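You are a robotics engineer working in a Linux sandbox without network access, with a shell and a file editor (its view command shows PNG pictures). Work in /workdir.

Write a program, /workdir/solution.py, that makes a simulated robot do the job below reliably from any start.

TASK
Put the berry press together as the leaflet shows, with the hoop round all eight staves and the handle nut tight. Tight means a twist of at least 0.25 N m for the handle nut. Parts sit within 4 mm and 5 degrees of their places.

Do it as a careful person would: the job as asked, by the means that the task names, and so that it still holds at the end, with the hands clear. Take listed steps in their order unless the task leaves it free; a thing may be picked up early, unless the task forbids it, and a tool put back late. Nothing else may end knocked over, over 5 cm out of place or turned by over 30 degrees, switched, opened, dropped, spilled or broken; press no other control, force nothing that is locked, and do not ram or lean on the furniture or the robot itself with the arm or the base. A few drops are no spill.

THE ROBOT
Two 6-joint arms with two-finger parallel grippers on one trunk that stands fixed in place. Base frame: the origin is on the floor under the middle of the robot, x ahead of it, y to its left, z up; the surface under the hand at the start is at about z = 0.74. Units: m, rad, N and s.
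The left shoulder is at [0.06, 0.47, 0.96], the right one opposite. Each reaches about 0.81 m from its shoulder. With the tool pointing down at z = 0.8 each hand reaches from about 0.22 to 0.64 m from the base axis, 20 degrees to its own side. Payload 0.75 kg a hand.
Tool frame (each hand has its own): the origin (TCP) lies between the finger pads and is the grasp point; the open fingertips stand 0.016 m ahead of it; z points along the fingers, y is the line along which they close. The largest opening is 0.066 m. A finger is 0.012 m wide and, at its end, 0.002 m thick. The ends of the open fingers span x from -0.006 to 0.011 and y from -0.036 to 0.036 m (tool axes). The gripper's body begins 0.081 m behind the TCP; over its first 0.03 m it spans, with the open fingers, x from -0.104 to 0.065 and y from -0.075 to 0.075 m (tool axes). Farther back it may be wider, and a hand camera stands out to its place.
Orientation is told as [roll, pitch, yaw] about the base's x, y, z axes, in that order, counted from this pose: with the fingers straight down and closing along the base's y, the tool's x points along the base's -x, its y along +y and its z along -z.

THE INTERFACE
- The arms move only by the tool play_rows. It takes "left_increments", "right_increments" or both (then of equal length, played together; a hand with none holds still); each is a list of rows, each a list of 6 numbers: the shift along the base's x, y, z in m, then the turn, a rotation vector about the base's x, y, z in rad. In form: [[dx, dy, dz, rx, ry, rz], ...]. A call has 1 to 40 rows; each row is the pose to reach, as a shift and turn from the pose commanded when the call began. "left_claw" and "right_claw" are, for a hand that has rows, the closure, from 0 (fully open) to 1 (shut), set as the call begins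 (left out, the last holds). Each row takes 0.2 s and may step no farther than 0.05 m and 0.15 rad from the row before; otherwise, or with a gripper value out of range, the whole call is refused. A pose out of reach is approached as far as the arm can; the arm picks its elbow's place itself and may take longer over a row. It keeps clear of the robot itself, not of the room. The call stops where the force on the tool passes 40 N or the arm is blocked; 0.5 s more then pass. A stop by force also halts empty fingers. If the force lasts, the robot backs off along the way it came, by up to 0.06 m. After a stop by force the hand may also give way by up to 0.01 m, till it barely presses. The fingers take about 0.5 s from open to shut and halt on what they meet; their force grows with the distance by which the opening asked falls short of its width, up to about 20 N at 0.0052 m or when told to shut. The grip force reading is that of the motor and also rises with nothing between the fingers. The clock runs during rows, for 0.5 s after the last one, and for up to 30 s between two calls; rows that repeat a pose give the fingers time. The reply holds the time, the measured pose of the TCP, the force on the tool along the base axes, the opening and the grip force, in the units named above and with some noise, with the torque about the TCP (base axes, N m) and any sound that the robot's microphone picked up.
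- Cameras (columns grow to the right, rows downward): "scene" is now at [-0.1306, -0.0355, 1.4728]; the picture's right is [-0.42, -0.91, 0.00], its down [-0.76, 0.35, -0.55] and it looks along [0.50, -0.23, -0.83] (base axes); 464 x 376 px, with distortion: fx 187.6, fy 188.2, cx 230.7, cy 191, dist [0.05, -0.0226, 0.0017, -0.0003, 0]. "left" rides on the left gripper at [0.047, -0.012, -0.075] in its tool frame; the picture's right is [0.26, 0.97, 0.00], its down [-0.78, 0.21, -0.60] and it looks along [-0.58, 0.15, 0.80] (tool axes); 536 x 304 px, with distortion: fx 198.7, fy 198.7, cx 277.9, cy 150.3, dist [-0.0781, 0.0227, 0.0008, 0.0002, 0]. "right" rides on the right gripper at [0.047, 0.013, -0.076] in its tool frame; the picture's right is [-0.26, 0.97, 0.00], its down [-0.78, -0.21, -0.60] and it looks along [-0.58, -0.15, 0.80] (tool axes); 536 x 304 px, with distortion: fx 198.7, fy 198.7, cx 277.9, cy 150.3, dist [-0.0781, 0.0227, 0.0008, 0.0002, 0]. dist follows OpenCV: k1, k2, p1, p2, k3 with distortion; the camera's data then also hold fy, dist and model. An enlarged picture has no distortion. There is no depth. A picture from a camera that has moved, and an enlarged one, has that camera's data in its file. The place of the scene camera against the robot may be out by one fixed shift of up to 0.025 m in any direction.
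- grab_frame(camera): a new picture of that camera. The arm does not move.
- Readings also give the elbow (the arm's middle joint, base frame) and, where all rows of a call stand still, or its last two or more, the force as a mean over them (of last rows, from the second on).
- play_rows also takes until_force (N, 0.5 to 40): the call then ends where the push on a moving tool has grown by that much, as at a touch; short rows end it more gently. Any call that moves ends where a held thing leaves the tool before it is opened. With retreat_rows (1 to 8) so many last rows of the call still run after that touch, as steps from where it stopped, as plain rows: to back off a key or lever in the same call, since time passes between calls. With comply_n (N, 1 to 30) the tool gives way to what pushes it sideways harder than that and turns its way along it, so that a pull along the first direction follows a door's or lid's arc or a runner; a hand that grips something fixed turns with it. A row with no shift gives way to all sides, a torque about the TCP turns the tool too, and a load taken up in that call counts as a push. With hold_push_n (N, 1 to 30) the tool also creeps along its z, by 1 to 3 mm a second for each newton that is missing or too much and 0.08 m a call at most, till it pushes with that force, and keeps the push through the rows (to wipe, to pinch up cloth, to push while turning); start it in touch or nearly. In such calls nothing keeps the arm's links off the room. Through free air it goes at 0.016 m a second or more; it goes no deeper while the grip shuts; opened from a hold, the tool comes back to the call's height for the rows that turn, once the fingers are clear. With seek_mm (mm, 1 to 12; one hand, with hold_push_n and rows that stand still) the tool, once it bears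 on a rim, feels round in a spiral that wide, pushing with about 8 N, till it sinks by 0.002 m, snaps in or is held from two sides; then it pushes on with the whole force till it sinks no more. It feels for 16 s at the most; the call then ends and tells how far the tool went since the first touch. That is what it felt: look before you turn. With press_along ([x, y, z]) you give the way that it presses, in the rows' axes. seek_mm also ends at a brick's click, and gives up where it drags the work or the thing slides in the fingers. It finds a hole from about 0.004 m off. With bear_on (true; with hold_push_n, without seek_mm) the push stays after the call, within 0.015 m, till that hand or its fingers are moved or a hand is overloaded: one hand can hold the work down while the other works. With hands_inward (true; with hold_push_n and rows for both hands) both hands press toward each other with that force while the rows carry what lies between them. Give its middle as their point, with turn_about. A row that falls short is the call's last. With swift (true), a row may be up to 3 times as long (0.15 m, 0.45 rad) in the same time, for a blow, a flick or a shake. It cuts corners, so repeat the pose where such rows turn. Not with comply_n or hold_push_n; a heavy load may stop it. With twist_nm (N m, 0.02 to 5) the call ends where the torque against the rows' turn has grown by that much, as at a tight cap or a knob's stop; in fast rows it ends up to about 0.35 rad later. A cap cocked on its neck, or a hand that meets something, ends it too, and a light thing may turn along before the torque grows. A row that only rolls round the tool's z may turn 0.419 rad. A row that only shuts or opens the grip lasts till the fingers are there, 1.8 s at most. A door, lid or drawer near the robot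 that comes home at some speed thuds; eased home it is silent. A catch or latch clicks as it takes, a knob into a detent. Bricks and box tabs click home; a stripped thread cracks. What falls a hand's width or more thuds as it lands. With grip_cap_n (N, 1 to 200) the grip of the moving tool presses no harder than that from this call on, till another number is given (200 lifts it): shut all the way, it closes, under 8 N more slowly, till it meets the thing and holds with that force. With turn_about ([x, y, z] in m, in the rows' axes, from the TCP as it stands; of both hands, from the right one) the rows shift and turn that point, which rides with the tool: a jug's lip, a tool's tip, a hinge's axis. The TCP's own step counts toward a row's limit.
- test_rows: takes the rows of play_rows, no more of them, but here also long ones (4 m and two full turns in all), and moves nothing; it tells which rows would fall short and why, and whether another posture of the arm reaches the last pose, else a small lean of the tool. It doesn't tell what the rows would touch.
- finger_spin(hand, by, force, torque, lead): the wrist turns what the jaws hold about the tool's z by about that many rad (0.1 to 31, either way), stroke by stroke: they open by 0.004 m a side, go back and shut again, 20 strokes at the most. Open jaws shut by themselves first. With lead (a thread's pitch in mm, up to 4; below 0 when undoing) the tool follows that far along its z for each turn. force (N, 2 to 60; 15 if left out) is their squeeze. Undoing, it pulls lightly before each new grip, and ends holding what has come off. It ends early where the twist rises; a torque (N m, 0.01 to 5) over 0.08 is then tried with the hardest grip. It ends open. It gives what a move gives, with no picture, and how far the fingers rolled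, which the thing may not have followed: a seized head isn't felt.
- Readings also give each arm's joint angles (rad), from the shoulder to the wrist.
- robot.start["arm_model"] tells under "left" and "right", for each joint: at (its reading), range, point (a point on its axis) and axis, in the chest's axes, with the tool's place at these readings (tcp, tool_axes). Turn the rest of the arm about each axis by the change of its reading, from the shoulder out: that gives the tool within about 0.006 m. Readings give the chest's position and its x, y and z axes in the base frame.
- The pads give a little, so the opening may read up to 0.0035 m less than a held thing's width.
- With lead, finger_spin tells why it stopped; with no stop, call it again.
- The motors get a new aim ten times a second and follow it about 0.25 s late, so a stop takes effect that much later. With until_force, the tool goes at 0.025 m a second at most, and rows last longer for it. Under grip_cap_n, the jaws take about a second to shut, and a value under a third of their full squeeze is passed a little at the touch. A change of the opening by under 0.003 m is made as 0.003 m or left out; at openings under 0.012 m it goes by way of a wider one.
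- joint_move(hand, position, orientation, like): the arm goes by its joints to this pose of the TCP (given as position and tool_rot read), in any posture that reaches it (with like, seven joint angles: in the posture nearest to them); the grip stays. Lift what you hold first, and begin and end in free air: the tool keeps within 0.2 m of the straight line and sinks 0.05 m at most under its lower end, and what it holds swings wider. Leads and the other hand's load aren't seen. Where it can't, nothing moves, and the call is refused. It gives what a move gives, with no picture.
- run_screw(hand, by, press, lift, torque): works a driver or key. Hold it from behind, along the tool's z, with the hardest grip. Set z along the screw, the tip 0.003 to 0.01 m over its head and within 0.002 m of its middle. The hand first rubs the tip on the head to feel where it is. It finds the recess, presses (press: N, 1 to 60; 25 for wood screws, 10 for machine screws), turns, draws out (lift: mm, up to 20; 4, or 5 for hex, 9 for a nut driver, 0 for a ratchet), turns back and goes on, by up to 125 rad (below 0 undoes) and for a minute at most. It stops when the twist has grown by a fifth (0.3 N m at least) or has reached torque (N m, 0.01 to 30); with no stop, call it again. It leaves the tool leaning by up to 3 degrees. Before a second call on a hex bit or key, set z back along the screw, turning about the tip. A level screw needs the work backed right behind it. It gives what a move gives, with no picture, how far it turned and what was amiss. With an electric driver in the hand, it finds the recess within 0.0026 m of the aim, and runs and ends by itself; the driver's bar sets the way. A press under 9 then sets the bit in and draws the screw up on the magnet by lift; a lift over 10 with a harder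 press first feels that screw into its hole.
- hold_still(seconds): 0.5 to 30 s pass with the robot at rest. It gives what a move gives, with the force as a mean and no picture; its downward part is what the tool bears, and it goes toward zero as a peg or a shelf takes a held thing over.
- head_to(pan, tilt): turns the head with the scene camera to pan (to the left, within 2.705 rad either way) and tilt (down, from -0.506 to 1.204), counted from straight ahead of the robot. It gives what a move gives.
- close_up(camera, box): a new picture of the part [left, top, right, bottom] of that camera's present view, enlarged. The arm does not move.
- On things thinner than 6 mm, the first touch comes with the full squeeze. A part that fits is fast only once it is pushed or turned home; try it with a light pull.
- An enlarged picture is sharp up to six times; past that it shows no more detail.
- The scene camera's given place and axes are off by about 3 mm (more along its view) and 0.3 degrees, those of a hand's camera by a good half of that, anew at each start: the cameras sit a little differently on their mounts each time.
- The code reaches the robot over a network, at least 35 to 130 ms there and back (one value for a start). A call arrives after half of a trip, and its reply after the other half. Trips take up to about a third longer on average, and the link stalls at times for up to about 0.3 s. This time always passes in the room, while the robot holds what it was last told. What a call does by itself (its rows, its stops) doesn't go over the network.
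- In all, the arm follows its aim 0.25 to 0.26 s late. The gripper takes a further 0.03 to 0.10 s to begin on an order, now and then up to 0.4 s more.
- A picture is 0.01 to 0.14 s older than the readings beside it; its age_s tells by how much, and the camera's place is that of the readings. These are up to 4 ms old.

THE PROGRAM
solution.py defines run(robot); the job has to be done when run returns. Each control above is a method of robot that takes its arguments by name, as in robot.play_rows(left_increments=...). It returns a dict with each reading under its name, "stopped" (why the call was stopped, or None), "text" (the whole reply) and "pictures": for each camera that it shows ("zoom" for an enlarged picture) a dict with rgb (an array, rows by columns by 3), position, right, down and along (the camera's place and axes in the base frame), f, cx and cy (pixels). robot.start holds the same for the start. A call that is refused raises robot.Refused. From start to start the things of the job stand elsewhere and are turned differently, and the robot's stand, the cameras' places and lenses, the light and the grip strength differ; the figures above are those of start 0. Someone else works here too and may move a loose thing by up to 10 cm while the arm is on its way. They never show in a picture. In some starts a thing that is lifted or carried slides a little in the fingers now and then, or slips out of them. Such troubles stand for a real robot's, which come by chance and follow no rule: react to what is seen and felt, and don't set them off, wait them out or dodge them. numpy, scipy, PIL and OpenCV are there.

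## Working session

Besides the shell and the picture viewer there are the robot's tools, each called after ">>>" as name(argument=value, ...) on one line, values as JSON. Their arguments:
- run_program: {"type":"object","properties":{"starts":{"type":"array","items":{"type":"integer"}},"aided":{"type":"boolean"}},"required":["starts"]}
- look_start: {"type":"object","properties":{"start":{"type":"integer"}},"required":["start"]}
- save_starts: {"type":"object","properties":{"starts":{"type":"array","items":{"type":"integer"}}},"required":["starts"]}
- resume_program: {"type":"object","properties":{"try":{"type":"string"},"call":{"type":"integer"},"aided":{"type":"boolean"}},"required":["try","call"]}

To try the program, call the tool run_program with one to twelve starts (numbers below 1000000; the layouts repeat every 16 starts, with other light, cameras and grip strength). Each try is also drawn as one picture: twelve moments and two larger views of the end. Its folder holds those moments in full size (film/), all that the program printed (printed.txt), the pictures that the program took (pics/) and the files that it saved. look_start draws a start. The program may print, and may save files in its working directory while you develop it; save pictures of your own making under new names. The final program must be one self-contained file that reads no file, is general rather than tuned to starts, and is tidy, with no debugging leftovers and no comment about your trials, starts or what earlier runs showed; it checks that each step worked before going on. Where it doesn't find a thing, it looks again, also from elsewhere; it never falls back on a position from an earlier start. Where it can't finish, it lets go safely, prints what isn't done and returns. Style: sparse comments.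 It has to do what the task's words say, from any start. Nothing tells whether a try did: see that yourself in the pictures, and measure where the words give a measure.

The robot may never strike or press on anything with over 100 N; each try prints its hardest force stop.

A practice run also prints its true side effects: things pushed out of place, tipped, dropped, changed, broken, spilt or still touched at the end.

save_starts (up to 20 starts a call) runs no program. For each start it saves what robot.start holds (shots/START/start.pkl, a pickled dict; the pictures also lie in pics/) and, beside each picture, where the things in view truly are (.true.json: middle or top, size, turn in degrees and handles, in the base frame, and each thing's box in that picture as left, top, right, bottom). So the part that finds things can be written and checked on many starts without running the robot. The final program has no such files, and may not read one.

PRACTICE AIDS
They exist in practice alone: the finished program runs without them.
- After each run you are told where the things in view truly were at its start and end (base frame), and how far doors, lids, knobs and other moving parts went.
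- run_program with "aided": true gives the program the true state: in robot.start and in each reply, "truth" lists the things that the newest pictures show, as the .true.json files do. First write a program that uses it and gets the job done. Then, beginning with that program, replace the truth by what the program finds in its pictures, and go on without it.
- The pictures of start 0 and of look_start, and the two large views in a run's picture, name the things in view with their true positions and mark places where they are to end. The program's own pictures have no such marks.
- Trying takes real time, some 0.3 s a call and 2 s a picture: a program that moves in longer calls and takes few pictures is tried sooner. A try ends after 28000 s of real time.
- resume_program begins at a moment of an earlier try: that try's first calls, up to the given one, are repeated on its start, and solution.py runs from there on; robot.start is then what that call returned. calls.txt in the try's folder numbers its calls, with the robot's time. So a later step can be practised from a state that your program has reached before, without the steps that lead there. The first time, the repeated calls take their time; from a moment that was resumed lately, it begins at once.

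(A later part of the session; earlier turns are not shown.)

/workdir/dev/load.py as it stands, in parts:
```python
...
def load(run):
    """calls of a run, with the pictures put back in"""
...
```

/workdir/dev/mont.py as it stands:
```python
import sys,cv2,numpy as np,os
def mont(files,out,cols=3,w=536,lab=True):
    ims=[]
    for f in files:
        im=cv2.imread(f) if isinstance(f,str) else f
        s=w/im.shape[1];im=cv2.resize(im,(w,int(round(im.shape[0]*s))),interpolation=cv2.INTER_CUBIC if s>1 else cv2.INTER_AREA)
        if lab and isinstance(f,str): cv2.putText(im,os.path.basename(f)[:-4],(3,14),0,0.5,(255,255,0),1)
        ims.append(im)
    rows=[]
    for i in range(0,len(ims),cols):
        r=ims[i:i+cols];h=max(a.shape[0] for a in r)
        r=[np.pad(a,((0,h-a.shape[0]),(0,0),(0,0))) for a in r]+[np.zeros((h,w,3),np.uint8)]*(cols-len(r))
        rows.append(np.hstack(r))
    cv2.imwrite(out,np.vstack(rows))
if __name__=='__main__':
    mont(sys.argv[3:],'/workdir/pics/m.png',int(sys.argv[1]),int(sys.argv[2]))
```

View /workdir/start0/pics/000_scene.png

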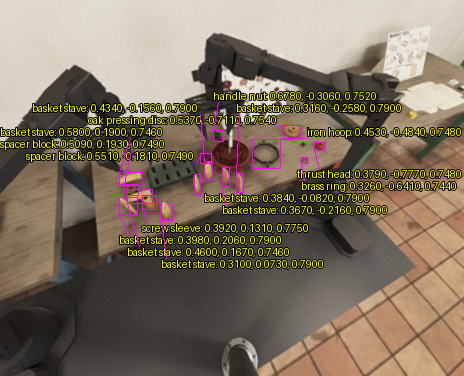

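```bash
cd /workdir && export OMP_NUM_THREADS=1 OPENBLAS_NUM_THREADS=1 && cat dev/e2.py dev/e3.py dev/load.py; ls runs/005_start0 runs/007_start8; cd dev && time python3 t_survey.py
```

```text
def run(robot):
    x=X(robot)
    for h,s in(('left',1),('right',-1)):
        x.go(h,[0.30,0.47*s,1.15],R0)
    x.call('head_to',pan=-0.2,tilt=0.92)
    f=x.call('grab_frame',camera='scene')['pictures']['scene']
    for P in ([0.45,0.3,0.78],[0.45,-0.15,0.78],[0.45,-0.6,0.78]):
        x.zoom('scene',f,P,72)
    for xx in (0.36,0.62):
        for yy in (0.38,0.12,-0.14,-0.42,-0.72):
            x.zoom('scene',f,[xx,yy,0.78],37)
    im=f['rgb'].astype(float)
    m=(im[...,0]>1.8*im[...,1])&(im[...,0]>1.8*im[...,2])&(im[...,0]>35)
    u=project(f,[[0.3,0.25,0.75],[0.65,0.25,0.75],[0.65,-0.45,0.75],[0.3,-0.45,0.75]])
    mm=np.zeros(m.shape,np.uint8);cv2.fillConvexPoly(mm,u.astype(np.int32),1)
    d=cv2.GaussianBlur((m&(mm>0)).astype(np.float32),(0,0),9)
    v,u=np.unravel_index(d.argmax(),d.shape);v-=10
    x.call('close_up',tag='base',camera='scene',box=[int(u-37),int(v-31),int(u+37),int(v+31)])
    x.save()
def run(robot):
    x=X(robot);rng=np.random.default_rng(1)
    import builtins
    for h,s in(('left',1),('right',-1)):
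        x.go(h,[0.30,0.47*s,1.15],R0)
    x.call('head_to',pan=-0.2,tilt=0.92)
    f=x.call('grab_frame',camera='scene')['pictures']['scene']
    im=f['rgb'].astype(float)
    m=(im[...,0]>1.8*im[...,1])&(im[...,0]>1.8*im[...,2])&(im[...,0]>35)
    u=project(f,[[0.3,0.25,0.75],[0.65,0.25,0.75],[0.65,-0.45,0.75],[0.3,-0.45,0.75]])
    mm=np.zeros(m.shape,np.uint8);cv2.fillConvexPoly(mm,u.astype(np.int32),1)
    d=cv2.GaussianBlur((m&(mm>0)).astype(np.float32),(0,0),9)
    v,u=np.unravel_index(d.argmax(),d.shape)
    ray=f['along']+f['right']*(u-f['cx'])/f['f']+f['down']*(v-f['cy'])/f['fy']
    B=f['position']+ray*(0.775-f['position'][2])/ray[2]
    x.call('close_up',tag='base',camera='scene',box=[int(u-37),int(v-41),int(u+37),int(v+21)])
    for h in('right','left'):
        n=0
        for it in range(40000):
            az=np.arctan2(*(B-SH[h])[1::-1])
            R=Rz(az+rng.uniform(-1.2,1.2))@Ry(-rng.uniform(-0.2,1.1))@R0@Rz(rng.uniform(-2.4,2.4))
            dirn=np.array([-0.33+rng.uniform(-.12,.12),-0.08*(1 if h=='right' else -1)+rng.uniform(-.1,.1),0.94])
            p=B+[0,0,0.03]-R@(CAMP[h]+rng.uniform(0.27,0.4)*dirn)
            if p[2]<1.0 or p[2]>1.12 or (p+R@[-0.104,0,-0.09])[2]<1.0 or p[0]>0.56: continue
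            if not pathok(h,x.cmd[h],(p,R)): continue
            x.go(h,p,R)
            f=x.call('grab_frame',camera=h)['pictures'][h]
            x.zoom(h,f,B+[0,0,0.04],170,tag=h)
            n+=1
            if n>=22: break
        # repeatability
        p,R=x.cmd[h]
        for d in([.02,0,0,0,0,0],[-.02,0,0,0,0,0],[0,.02,0,0,0,0],[0,-.02,0,0,0,0],[0,0,.02,0,0,0],[0,0,-.02,0,0,0],[0,0,0,0,0,.2],[0,0,0,0,0,-.2]):
            d=np.array(d);x.go(h,p+d[:3],ex(d[3:])@R);x.go(h,p,R,v=0.01)
            f=x.call('grab_frame',camera=h)['pictures'][h]
            x.zoom(h,f,B+[0,0,0.04],170,tag=h)
        home=(np.array([0.3,SH[h][1],1.15]),R0)
        x.call('joint_move',hand=h,position=list(home[0]),orientation=[0,0,0]);x.cmd[h]=home
        for ax in range(3):
            for k in list(range(1,9))+list(range(7,-9,-1))+[0]:
                if h=='right': x.go(h,home[0]+np.eye(3)[ax]*k*0.001,R0)
    x.save()
import pickle,glob,cv2,numpy as np,json,os
def load(run):
    """calls of a run, with the pictures put back in"""
    L=pickle.load(open(run+'/log.pkl','rb'))
    files=[f for f in sorted(glob.glob(run+'/pics/*.png'),key=lambda f:int(os.path.basename(f).split('_')[0])) if not os.path.basename(f).startswith('000')]
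    i=0
    for d in L:
        for c,p in d['pictures'].items():
            while True:
                j=json.load(open(files[i][:-4]+'.json'))
                if files[i].endswith(c+'.png') and abs(j['f']-p['f'])<1e-3 and np.allclose(j['position'],p['position'],atol=2e-4): break
                i+=1
            p['rgb']=cv2.imread(files[i])[...,::-1].copy();p['file']=files[i];i+=1
    return L
runs/005_start0:
calls.txt
film
film.png
log.pkl
pics
printed.txt
solution.py

runs/007_start8:
calls.txt
film
film.png
log.pkl
pics
printed.txt
solution.py
0 t 2 7 B [ 0.48 -0.32] dz 3.1 yaw -0.3 maxerr [1.5  0.66] minscore 0.77 leaf [ 0.7  -0.82] | rack [ 0.52 -0.02] r0 y-0 0.73 | peg [ 0.42 -0.73] r0 y-9 0.95
1 t 2 6 B [ 0.43 -0.16] dz -0.5 yaw 0.2 maxerr [1.4  1.85] minscore 0.84 leaf [ 0.66 -0.65] | rack [0.46 0.14] r0 y-0 0.82 | peg [ 0.36 -0.57] r0 y-3 0.96
2 t 2 6 B [ 0.45 -0.14] dz -3.0 yaw 0.4 maxerr [3.53 1.15] minscore 0.81 leaf [ 0.64 -0.64] | peg [ 0.38 -0.55] r0 y-4 0.87
3 t 2 6 B [ 0.43 -0.35] dz 1.0 yaw -0.2 maxerr [1.26 1.82] minscore 0.74 leaf [ 0.6  -0.85] MISS thrust head [0.278, -0.855, 0.748] | rack [ 0.47 -0.05] r0 y-0 0.82 | peg [ 0.37 -0.76] r0 y-9 0.97
4 t 2 6 B [ 0.5  -0.01] dz -2.2 yaw -0.1 maxerr [1.95 1.1 ] minscore 0.77 leaf [ 0.72 -0.43] | rack [0.53 0.29] r0 y-0 0.70 | peg [ 0.43 -0.42] r0 y-8 0.96
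5 t 2 5 B [ 0.42 -0.25] dz 4.5 yaw -0.2 maxerr [8.35 1.3 ] minscore 0.81 leaf [ 0.66 -0.73] | rack [0.46 0.05] r0 y-0 0.76 | peg [ 0.36 -0.66] r0 y-7 0.94
6 t 2 5 B [ 0.42 -0.14] dz -2.0 yaw 0.1 maxerr [2.03 0.97] minscore 0.70 leaf [ 0.64 -0.63] | rack [0.46 0.16] r0 y-0 0.80 | peg [ 0.35 -0.55] r0 y-2 0.92
7 t 2 6 B [ 0.44 -0.19] dz -1.0 yaw 0.1 maxerr [1.17 1.17] minscore 0.78 leaf [ 0.69 -0.68] | rack [0.48 0.11] r0 y0 0.87 | peg [ 0.38 -0.6 ] r0 y-7 0.97
8 t 2 6 B [ 0.45 -0.13] dz 0.8 yaw 0.6 maxerr [4.62 1.3 ] minscore 0.82 leaf [ 0.7  -0.57] | rack [0.49 0.17] r0 y1 0.80 | peg [ 0.39 -0.54] r0 y-0 0.94
9 t 2 6 B [ 0.5  -0.18] dz -2.4 yaw -0.1 maxerr [ 5.12 31.29] minscore 0.54 leaf [ 0.74 -0.68] | rack [0.54 0.12] r0 y-0 0.83 | peg [ 0.44 -0.59] r0 y-2 0.96
10 t 2 6 B [ 0.46 -0.21] dz 0.5 yaw -0.3 maxerr [3.89 1.  ] minscore 0.82 leaf [ 0.67 -0.68] | rack [0.5  0.09] r0 y-0 0.82 | peg [ 0.39 -0.62] r0 y-6 0.92
11 t 2 6 B [ 0.5  -0.03] dz -0.4 yaw -0.0 maxerr [2.04 1.89] minscore 0.77 leaf [ 0.71 -0.53] MISS basket stave [0.454, 0.423, 0.746] | rack [0.54 0.27] r0 y0 0.74 | peg [ 0.43 -0.44] r0 y-1 0.85
12 t 2 6 B [ 0.5  -0.16] dz 7.9 yaw 0.6 maxerr [3.56 1.26] minscore 0.79 leaf [ 0.72 -0.66] MISS basket stave [0.437, 0.205, 0.79] | rack [0.53 0.14] r0 y0 0.76 | peg [ 0.43 -0.57] r0 y-2 0.97
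13 t 2 6 B [ 0.49 -0.32] dz -2.3 yaw -0.3 maxerr [1.9 1.8] minscore 0.81 leaf [ 0.7  -0.81] | rack [ 0.53 -0.02] r0 y-0 0.77 | peg [ 0.42 -0.72] r0 y-14 0.95
14 t 2 6 B [ 0.45 -0.13] dz 8.2 yaw 0.2 maxerr [1.57 1.63] minscore 0.80 leaf [ 0.7  -0.63] | rack [0.49 0.17] r0 y0 0.84 | peg [ 0.39 -0.54] r0 y-0 0.96
15 t 2 6 B [ 0.49 -0.32] dz -0.3 yaw 0.1 maxerr [1.87 1.42] minscore 0.85 leaf [ 0.7  -0.81] | rack [ 0.52 -0.02] r0 y0 0.78 | peg [ 0.42 -0.72] r0 y-8 0.93
real	1m7.201s
user	2m8.909s
sys	0m1.214s
```

```bash
cd /workdir && python3 -c "
import cv2
for s in (2,9,12):
    im=cv2.imread('pics/sv%d.png'%s);print(im.shape)
" && python3 dev/mont.py 1 1500 pics/sv2.png pics/sv12.png
```

```text
(925, 2058, 3)
(951, 2243, 3)
(926, 2077, 3)
```

View /workdir/pics/sv12.png

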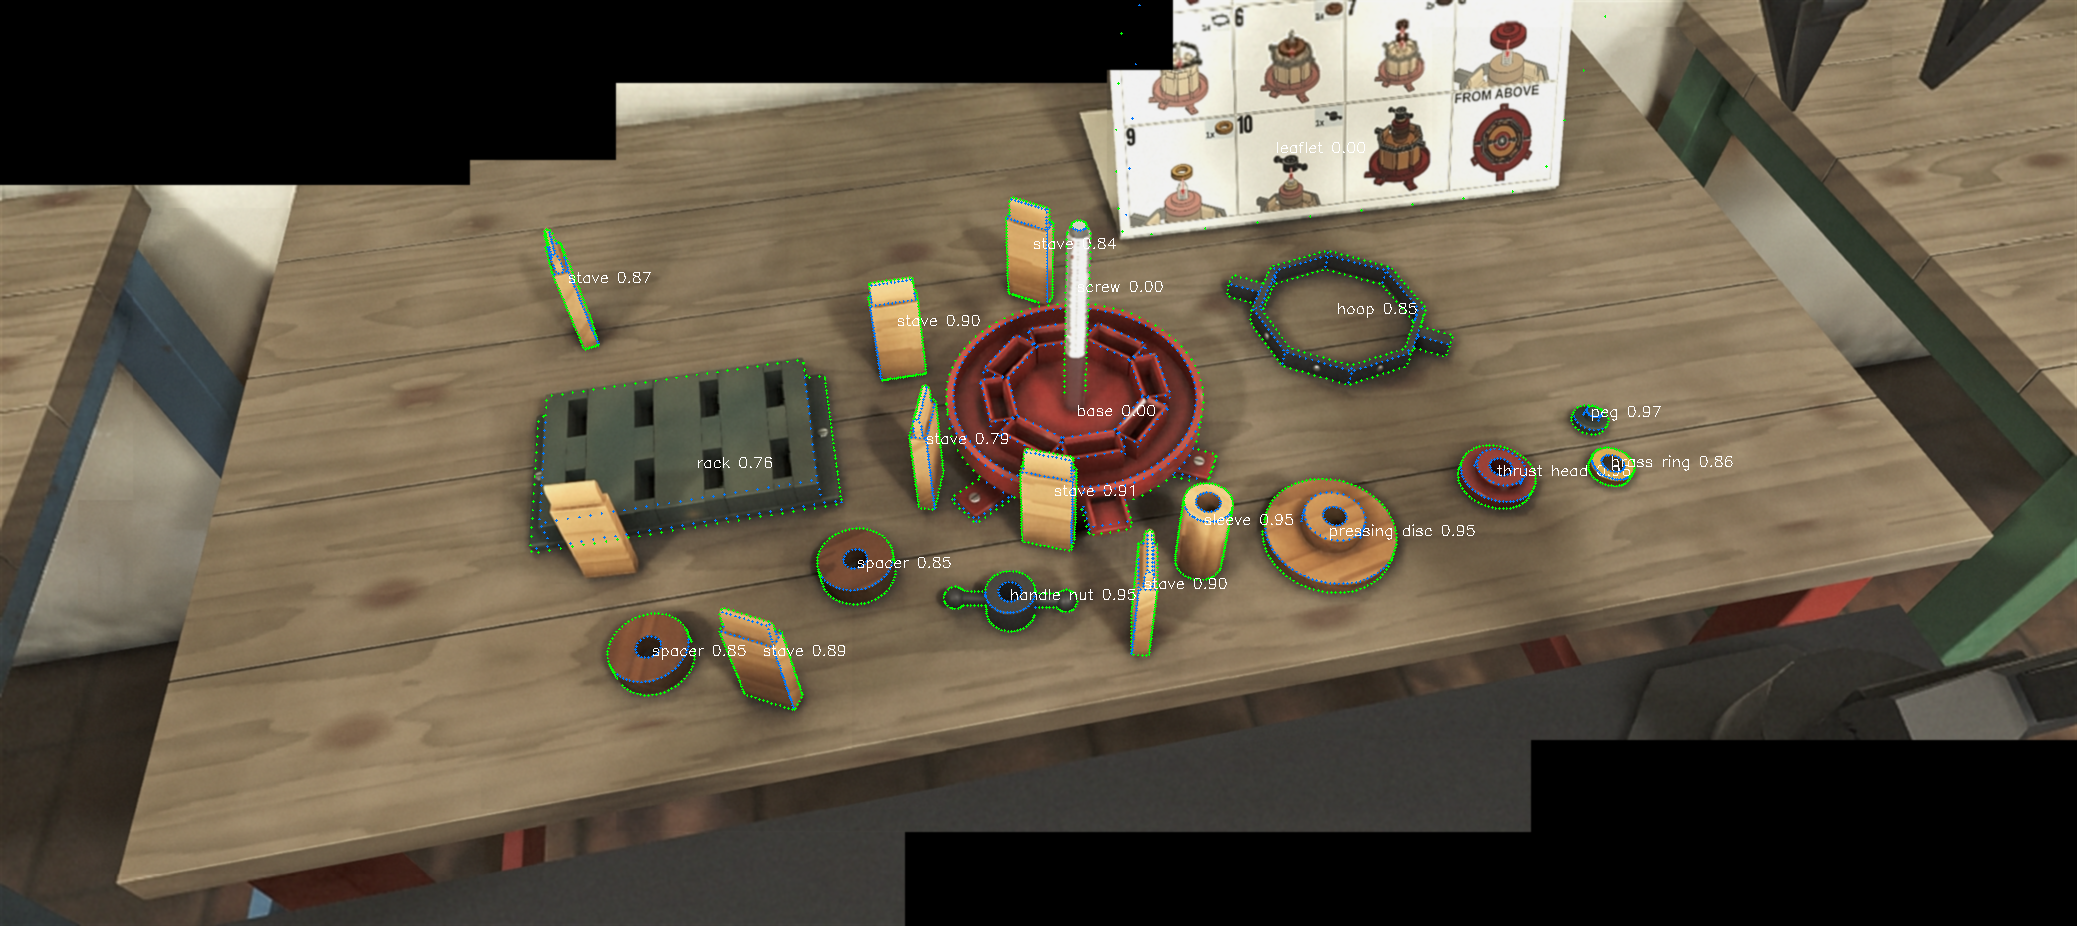

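```bash
cd /workdir && export OMP_NUM_THREADS=1 OPENBLAS_NUM_THREADS=1 && python3 - <<'E'
import scipy,numpy,cv2,sys;print(scipy.__version__,numpy.__version__,cv2.__version__,sys.version)
sys.path.insert(0,'dev')
from load import load
L=load('runs/007_start8')
seen=set()
for d in L:
    for c,p in d['pictures'].items():
        k=(d['name'],d['args'].get('camera'),p['rgb'].shape)
        if k not in seen: seen.add(k);print(k,d['args'],{a:b for a,b in p.items() if a not in('rgb','file')})
print({k:v for k,v in L[0].items() if k not in('args','cmd')})
L=load('runs/008_start8')
for d in L:
    if d['name']=='close_up': p=d['pictures']['zoom'];print(d['args'],p['rgb'].shape,p['f'],p['cx'],p['cy'])
E
cat dev/e5.py; cat runs/009_start8/printed.txt | tail -30
```

```text
1.16.1 2.3.5 4.12.0 3.13.15 (main, Aug  5 2026, 12:25:43) [GCC 15.3.0]
('grab_frame', 'scene', (376, 464, 3)) {'camera': 'scene'} {'position': array([-0.1192, -0.0179,  1.4787]), 'right': array([-0.2001, -0.9798,  0.    ]), 'down': array([-0.7792,  0.1591, -0.6063]), 'along': array([ 0.594 , -0.1213, -0.7953]), 'f': 205.3, 'cx': 230.7, 'cy': 191.0, 'fy': 205.9, 'dist': array([ 0.05  , -0.0226,  0.0017, -0.0003,  0.    ]), 'model': 'radial', 'age_s': 0.022}
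('close_up', 'scene', (380, 464, 3)) {'camera': 'scene', 'box': [192, 145, 266, 207]} {'position': array([-0.1192, -0.0179,  1.4787]), 'right': array([-0.2001, -0.9798,  0.    ]), 'down': array([-0.7792,  0.1591, -0.6062]), 'along': array([ 0.594 , -0.1213, -0.7953]), 'f': 1264.4, 'cx': 242.3, 'cy': 281.8, 'age_s': 0.026}
('grab_frame', 'right', (304, 536, 3)) {'camera': 'right'} {'position': array([ 0.3782, -0.3678,  1.0648]), 'right': array([-0.8524,  0.4856,  0.1937]), 'down': array([0.4362, 0.4565, 0.7754]), 'along': array([ 0.2881,  0.7455, -0.601 ]), 'f': 198.7, 'cx': 277.9, 'cy': 150.3, 'fy': 198.7, 'dist': array([-0.0781,  0.0227,  0.0008,  0.0002,  0.    ]), 'model': 'radial', 'age_s': 0.041}
('close_up', 'right', (306, 536, 3)) {'camera': 'right', 'box': [120.40361668655225, 21.24466868343478, 460.40361668655225, 214.08048957895716]} {'position': array([ 0.3783, -0.3678,  1.0647]), 'right': array([-0.8526,  0.4853,  0.1939]), 'down': array([0.4361, 0.4564, 0.7755]), 'along': array([ 0.2879,  0.7457, -0.6008]), 'f': 293.0, 'cx': 247.6, 'cy': 205.4, 'age_s': 0.035}
('grab_frame', 'left', (304, 536, 3)) {'camera': 'left'} {'position': array([ 0.2415, -0.0606,  1.0664]), 'right': array([-0.049 ,  0.9744, -0.2195]), 'down': array([0.5853, 0.2061, 0.7842]), 'along': array([ 0.8094, -0.09  , -0.5803]), 'f': 198.7, 'cx': 277.9, 'cy': 150.3, 'fy': 198.7, 'dist': array([-0.0781,  0.0227,  0.0008,  0.0002,  0.    ]), 'model': 'radial', 'age_s': 0.036}
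('close_up', 'left', (306, 536, 3)) {'camera': 'left', 'box': [97.98420910982048, 0.0, 437.9842091098205, 192.83582089552237]} {'position': array([ 0.2416, -0.0607,  1.0665]), 'right': array([-0.0491,  0.9743, -0.2198]), 'down': array([0.5849, 0.2064, 0.7844]), 'along': array([ 0.8096, -0.09  , -0.5799]), 'f': 292.1, 'cx': 284.0, 'cy': 238.9, 'age_s': 0.053}
{'stopped': None, 'text': "clock: 2.4\nleft_position: [0.2976, 0.4684, 1.1527]\nleft_tool_rot: [-0.017, 0.009, 0.0]\nleft_contact_force: [-4.2, -0.7, -5.5]\nleft_torque: [0.08, -0.13, 0.08]\nleft_finger_gap: 0.0661\nleft_gripper_force: 0.1\nleft_joint angles: [-0.007, -0.351, 0.0, 1.616, 0.017, 1.885, -0.003]\nleft_elbow: [0.0128, 0.4701, 1.262]\nright_position: [0.2818, -0.0638, 1.1009]\nright_tool_rot: [-0.019, 0.012, 0.005]\nright_contact_force: [2.5, 3.7, 1.7]\nright_torque: [-0.13, -0.03, -0.05]\nright_finger_gap: 0.0661\nright_gripper_force: 0.1\nright_joint angles: [1.07, 0.443, 0.0, 0.805, 0.002, 1.916, 1.065]\nright_elbow: [0.148, -0.31, 1.205]\nleft joints allow a turn about the tool's z of: [2.967, -2.967]\nchest position: [-0.0, 0.0001, 0.96]\nchest axes: [[1.0, 0.0, 0.0], [0.0, 1.0, 0.0], [0.0, 0.0, 1.0]]\nhead pan, tilt: [-0.07, 0.885]", 'clock': 2.4, 'left_position': [0.2976, 0.4684, 1.1527], 'left_tool_rot': [-0.017, 0.009, 0.0], 'left_contact_force': [-4.2, -0.7, -5.5], 'left_torque': [0.08, -0.13, 0.08], 'left_finger_gap': 0.0661, 'left_gripper_force': 0.1, 'left_joint angles': [-0.007, -0.351, 0.0, 1.616, 0.017, 1.885, -0.003], 'left_elbow': [0.0128, 0.4701, 1.262], 'right_position': [0.2818, -0.0638, 1.1009], 'right_tool_rot': [-0.019, 0.012, 0.005], 'right_contact_force': [2.5, 3.7, 1.7], 'right_torque': [-0.13, -0.03, -0.05], 'right_finger_gap': 0.0661, 'right_gripper_force': 0.1, 'right_joint angles':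 [1.07, 0.443, 0.0, 0.805, 0.002, 1.916, 1.065], 'right_elbow': [0.148, -0.31, 1.205], "left joints allow a turn about the tool's z of": [2.967, -2.967], 'chest position': [-0.0, 0.0001, 0.96], 'chest axes': [[1.0, 0.0, 0.0], [0.0, 1.0, 0.0], [0.0, 0.0, 1.0]], 'head pan, tilt': [-0.07, 0.885], 'pictures': {}, 'name': 'play_rows', 'tag': None, 'real': 1.3870511054992676}
{'camera': 'left', 'box': [140, 40, 400, 190]} (306, 536, 3) 385.9 285.0 226.3
{'camera': 'left', 'box': [140, 40, 400, 190]} (306, 536, 3) 385.9 285.0 226.3
{'camera': 'left', 'box': [140, 40, 400, 190]} (306, 536, 3) 385.9 285.0 226.3
{'camera': 'left', 'box': [140, 40, 400, 190]} (306, 536, 3) 385.9 285.0 226.3
{'camera': 'left', 'box': [140, 40, 400, 190]} (306, 536, 3) 385.9 285.0 226.3
{'camera': 'left', 'box': [140, 40, 400, 190]} (306, 536, 3) 385.9 285.0 226.3
{'camera': 'right', 'box': [140, 40, 400, 190]} (306, 536, 3) 385.9 285.0 226.3
{'camera': 'right', 'box': [140, 40, 400, 190]} (306, 536, 3) 385.9 285.0 226.3
{'camera': 'right', 'box': [140, 40, 400, 190]} (306, 536, 3) 385.9 285.0 226.3
{'camera': 'right', 'box': [140, 40, 400, 190]} (306, 536, 3) 385.9 285.0 226.3
{'camera': 'right', 'box': [140, 40, 400, 190]} (306, 536, 3) 385.9 285.0 226.3
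{'camera': 'right', 'box': [140, 40, 400, 190]} (306, 536, 3) 385.9 285.0 226.3
{'camera': 'scene', 'box': [156.70556105838125, 129.58618111154485, 280.70556105838125, 230.0689397322345]} (380, 464, 3) 772.0 276.3 231.8
{'camera': 'scene', 'box': [156.91850706210548, 129.29830504804133, 280.9185070621055, 229.78106366873098]} (380, 464, 3) 772.0 275.7 232.7
{'camera': 'scene', 'box': [157.06726054517642, 128.820983258586, 281.0672605451764, 229.30374187927566]} (380, 464, 3) 771.5 274.9 234.6
{'camera': 'scene', 'box': [158.40451163985773, 135.54897440060597, 282.40451163985773, 236.03173302129562]} (380, 464, 3) 772.0 270.2 209.8
{'camera': 'scene', 'box': [158.2891289819335, 135.8813715077729, 282.28912898193346, 236.36413012846256]} (380, 464, 3) 772.0 270.4 208.3
{'camera': 'scene', 'box': [157.26194768488523, 139.13481376804572, 281.26194768488523, 239.61757238873537]} (380, 464, 3) 772.0 274.2 196.4
{'camera': 'scene', 'box': [157.6886534953311, 135.70312339500975, 281.6886534953311, 236.1858820156994]} (380, 464, 3) 772.0 272.6 208.9
{'camera': 'right', 'box': [132.69808048117994, 0.0, 432.69808048117994, 170.1492537313433]} (306, 536, 3) 332.0 259.3 270.5
{'camera': 'right', 'box': [125.59383068032258, 0.0, 425.5938306803226, 170.1492537313433]} (306, 536, 3) 332.0 272.3 270.5
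{'camera': 'right', 'box': [198.51974836077068, 39.05658489769535, 358.5197483607707, 129.80285355441177]} (306, 536, 3) 642.2 266.1 372.6
{'camera': 'right', 'box': [193.94565072311048, 33.981409264973145, 353.9456507231105, 124.72767792168958]} (306, 536, 3) 638.6 281.6 388.7
{'camera': 'right', 'box': [221.38768411207786, 54.75434692926489, 331.38768411207786, 117.14240663075742]} (306, 536, 3) 940.9 275.2 463.7
{'camera': 'right', 'box': [218.90340411671463, 50.18023964656411, 328.9034041167146, 112.56829934805666]} (306, 536, 3) 935.8 287.6 484.5
{'camera': 'right', 'box': [233.95747355473696, 58.34797243566643, 323.95747355473696, 109.3927485550694]} (306, 536, 3) 1149.4 261.5 543.6
{'camera': 'right', 'box': [227.17025430357927, 38.117521123330654, 317.17025430357927, 89.16229724273364]} (306, 536, 3) 1125.0 301.4 654.9
{'camera': 'right', 'box': [204.44265393720997, 36.955411085125796, 354.44265393720997, 122.03003795079744]} (306, 536, 3) 682.8 262.6 403.5
{'camera': 'right', 'box': [200.5216683951291, 25.907215744027447, 350.5216683951291, 110.9818426096991]} (306, 536, 3) 674.8 276.6 440.2
def run(robot):
    x=X(robot);h='right'
    x.go('left',[0.30,0.47,1.15],R0)
    for n,(p,R) in enumerate((([0.42,-0.25,1.0],R0),([0.52,-0.12,1.0],Rz(0.6)@Ry(-0.6)@R0@Rz(0.8)))):
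        x.go(h,p,R,hold=2);q0=ik(h,np.array(p),R)
        for j in range(6):
            a=[.004,.005,.007,.008,.008,.008][j]
            for k in [1,2,3,4,5,4,3,2,1,0,-1,-2,-3,-4,-5,-4,-3,-2,-1,0]:
                q=q0.copy();q[j]+=a*k;x.go(h,*fk(h,q));x.log[-1]['tag']=(n,j,k)
        x.call('hold_still',seconds=5,tag='still')
    x.go(h,[0.3,-0.2,1.0],R0,claw=1)
    x.go('left',[0.30,0.47,1.15],R0)
    x.go(h,[0.30,-0.62,0.9],R0);x.go(h,[0.30,-0.62,0.78],R0)
    for k in ({'until_force':5},{'until_force':12},{}):
        r=x.go(h,[0.30,-0.62,0.735],R0,v=0.005,**k)
        print([l for l in r['text'].split('\n') if not l.startswith(('left','chest','head','right_j','right_el'))])
        for d in(0,0.01,0.01):
            r=x.call('play_rows',right_increments=[[0,0,d,0,0,0]]*2);print(d,r['right_position'],r['right_contact_force'])
        x.cmd[h]=x.pose(h);x.go(h,[0.30,-0.62,0.78],R0)
    x.save()
['clock: 212.0', 'right_position: [0.2987, -0.619, 0.7567]', 'right_tool_rot: [0.022, -0.001, 0.0]', 'right_contact_force: [-2.5, 1.2, 1.9]', 'right_torque: [-0.06, -0.11, 0.02]', 'right_finger_gap: 0.0', 'right_gripper_force: 20.9', "right joints allow a turn about the tool's z of: [3.665, -2.443]", "stopped in row 9 (right hand): the force on the tool changed by as much as was asked; the commanded pose now lies on the row's line, as far along as the tool got"]
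0 [0.2987, -0.6189, 0.7567] [-1.6, 0.4, 1.1]
0.01 [0.2972, -0.6182, 0.7636] [3.4, -2.9, -6.3]
0.01 [0.2967, -0.6177, 0.7726] [0.5, -1.3, -4.2]
['clock: 218.0', 'right_position: [0.3038, -0.6234, 0.7565]', 'right_tool_rot: [-0.011, -0.018, -0.005]', 'right_contact_force: [-2.1, 1.6, 0.1]', 'right_torque: [-0.01, -0.11, 0.04]', 'right_finger_gap: 0.0', 'right_gripper_force: 20.4', "right joints allow a turn about the tool's z of: [3.665, -2.443]", "stopped in row 9 (right hand): the force on the tool changed by as much as was asked; the commanded pose now lies on the row's line, as far along as the tool got"]
0 [0.3037, -0.6234, 0.7566] [-1.2, 0.5, -0.1]
0.01 [0.3018, -0.6221, 0.7629] [2.2, -1.2, -6.3]
0.01 [0.3013, -0.6221, 0.7729] [1.2, -0.7, -6.9]
['clock: 224.3', 'right_position: [0.3034, -0.6249, 0.7571]', 'right_tool_rot: [-0.016, -0.018, -0.005]', 'right_contact_force: [-2.5, 0.0, 1.6]', 'right_torque: [-0.05, -0.11, 0.04]', 'right_finger_gap: 0.0', 'right_gripper_force: 0.0', "right joints allow a turn about the tool's z of: [3.491, -2.443]", 'stops so far: 1, the hardest at 52 N', 'stopped in row 10 (right hand): the force on the tool passed its limit at 52 N (the readings are from after the stop); the commanded pose is now the measured one']
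0 [0.3034, -0.6249, 0.7571] [-2.0, -0.6, 1.3]
0.01 [0.3021, -0.6237, 0.7631] [4.2, -2.7, -5.9]
0.01 [0.303, -0.6235, 0.7737] [4.1, -2.1, -5.8]
```

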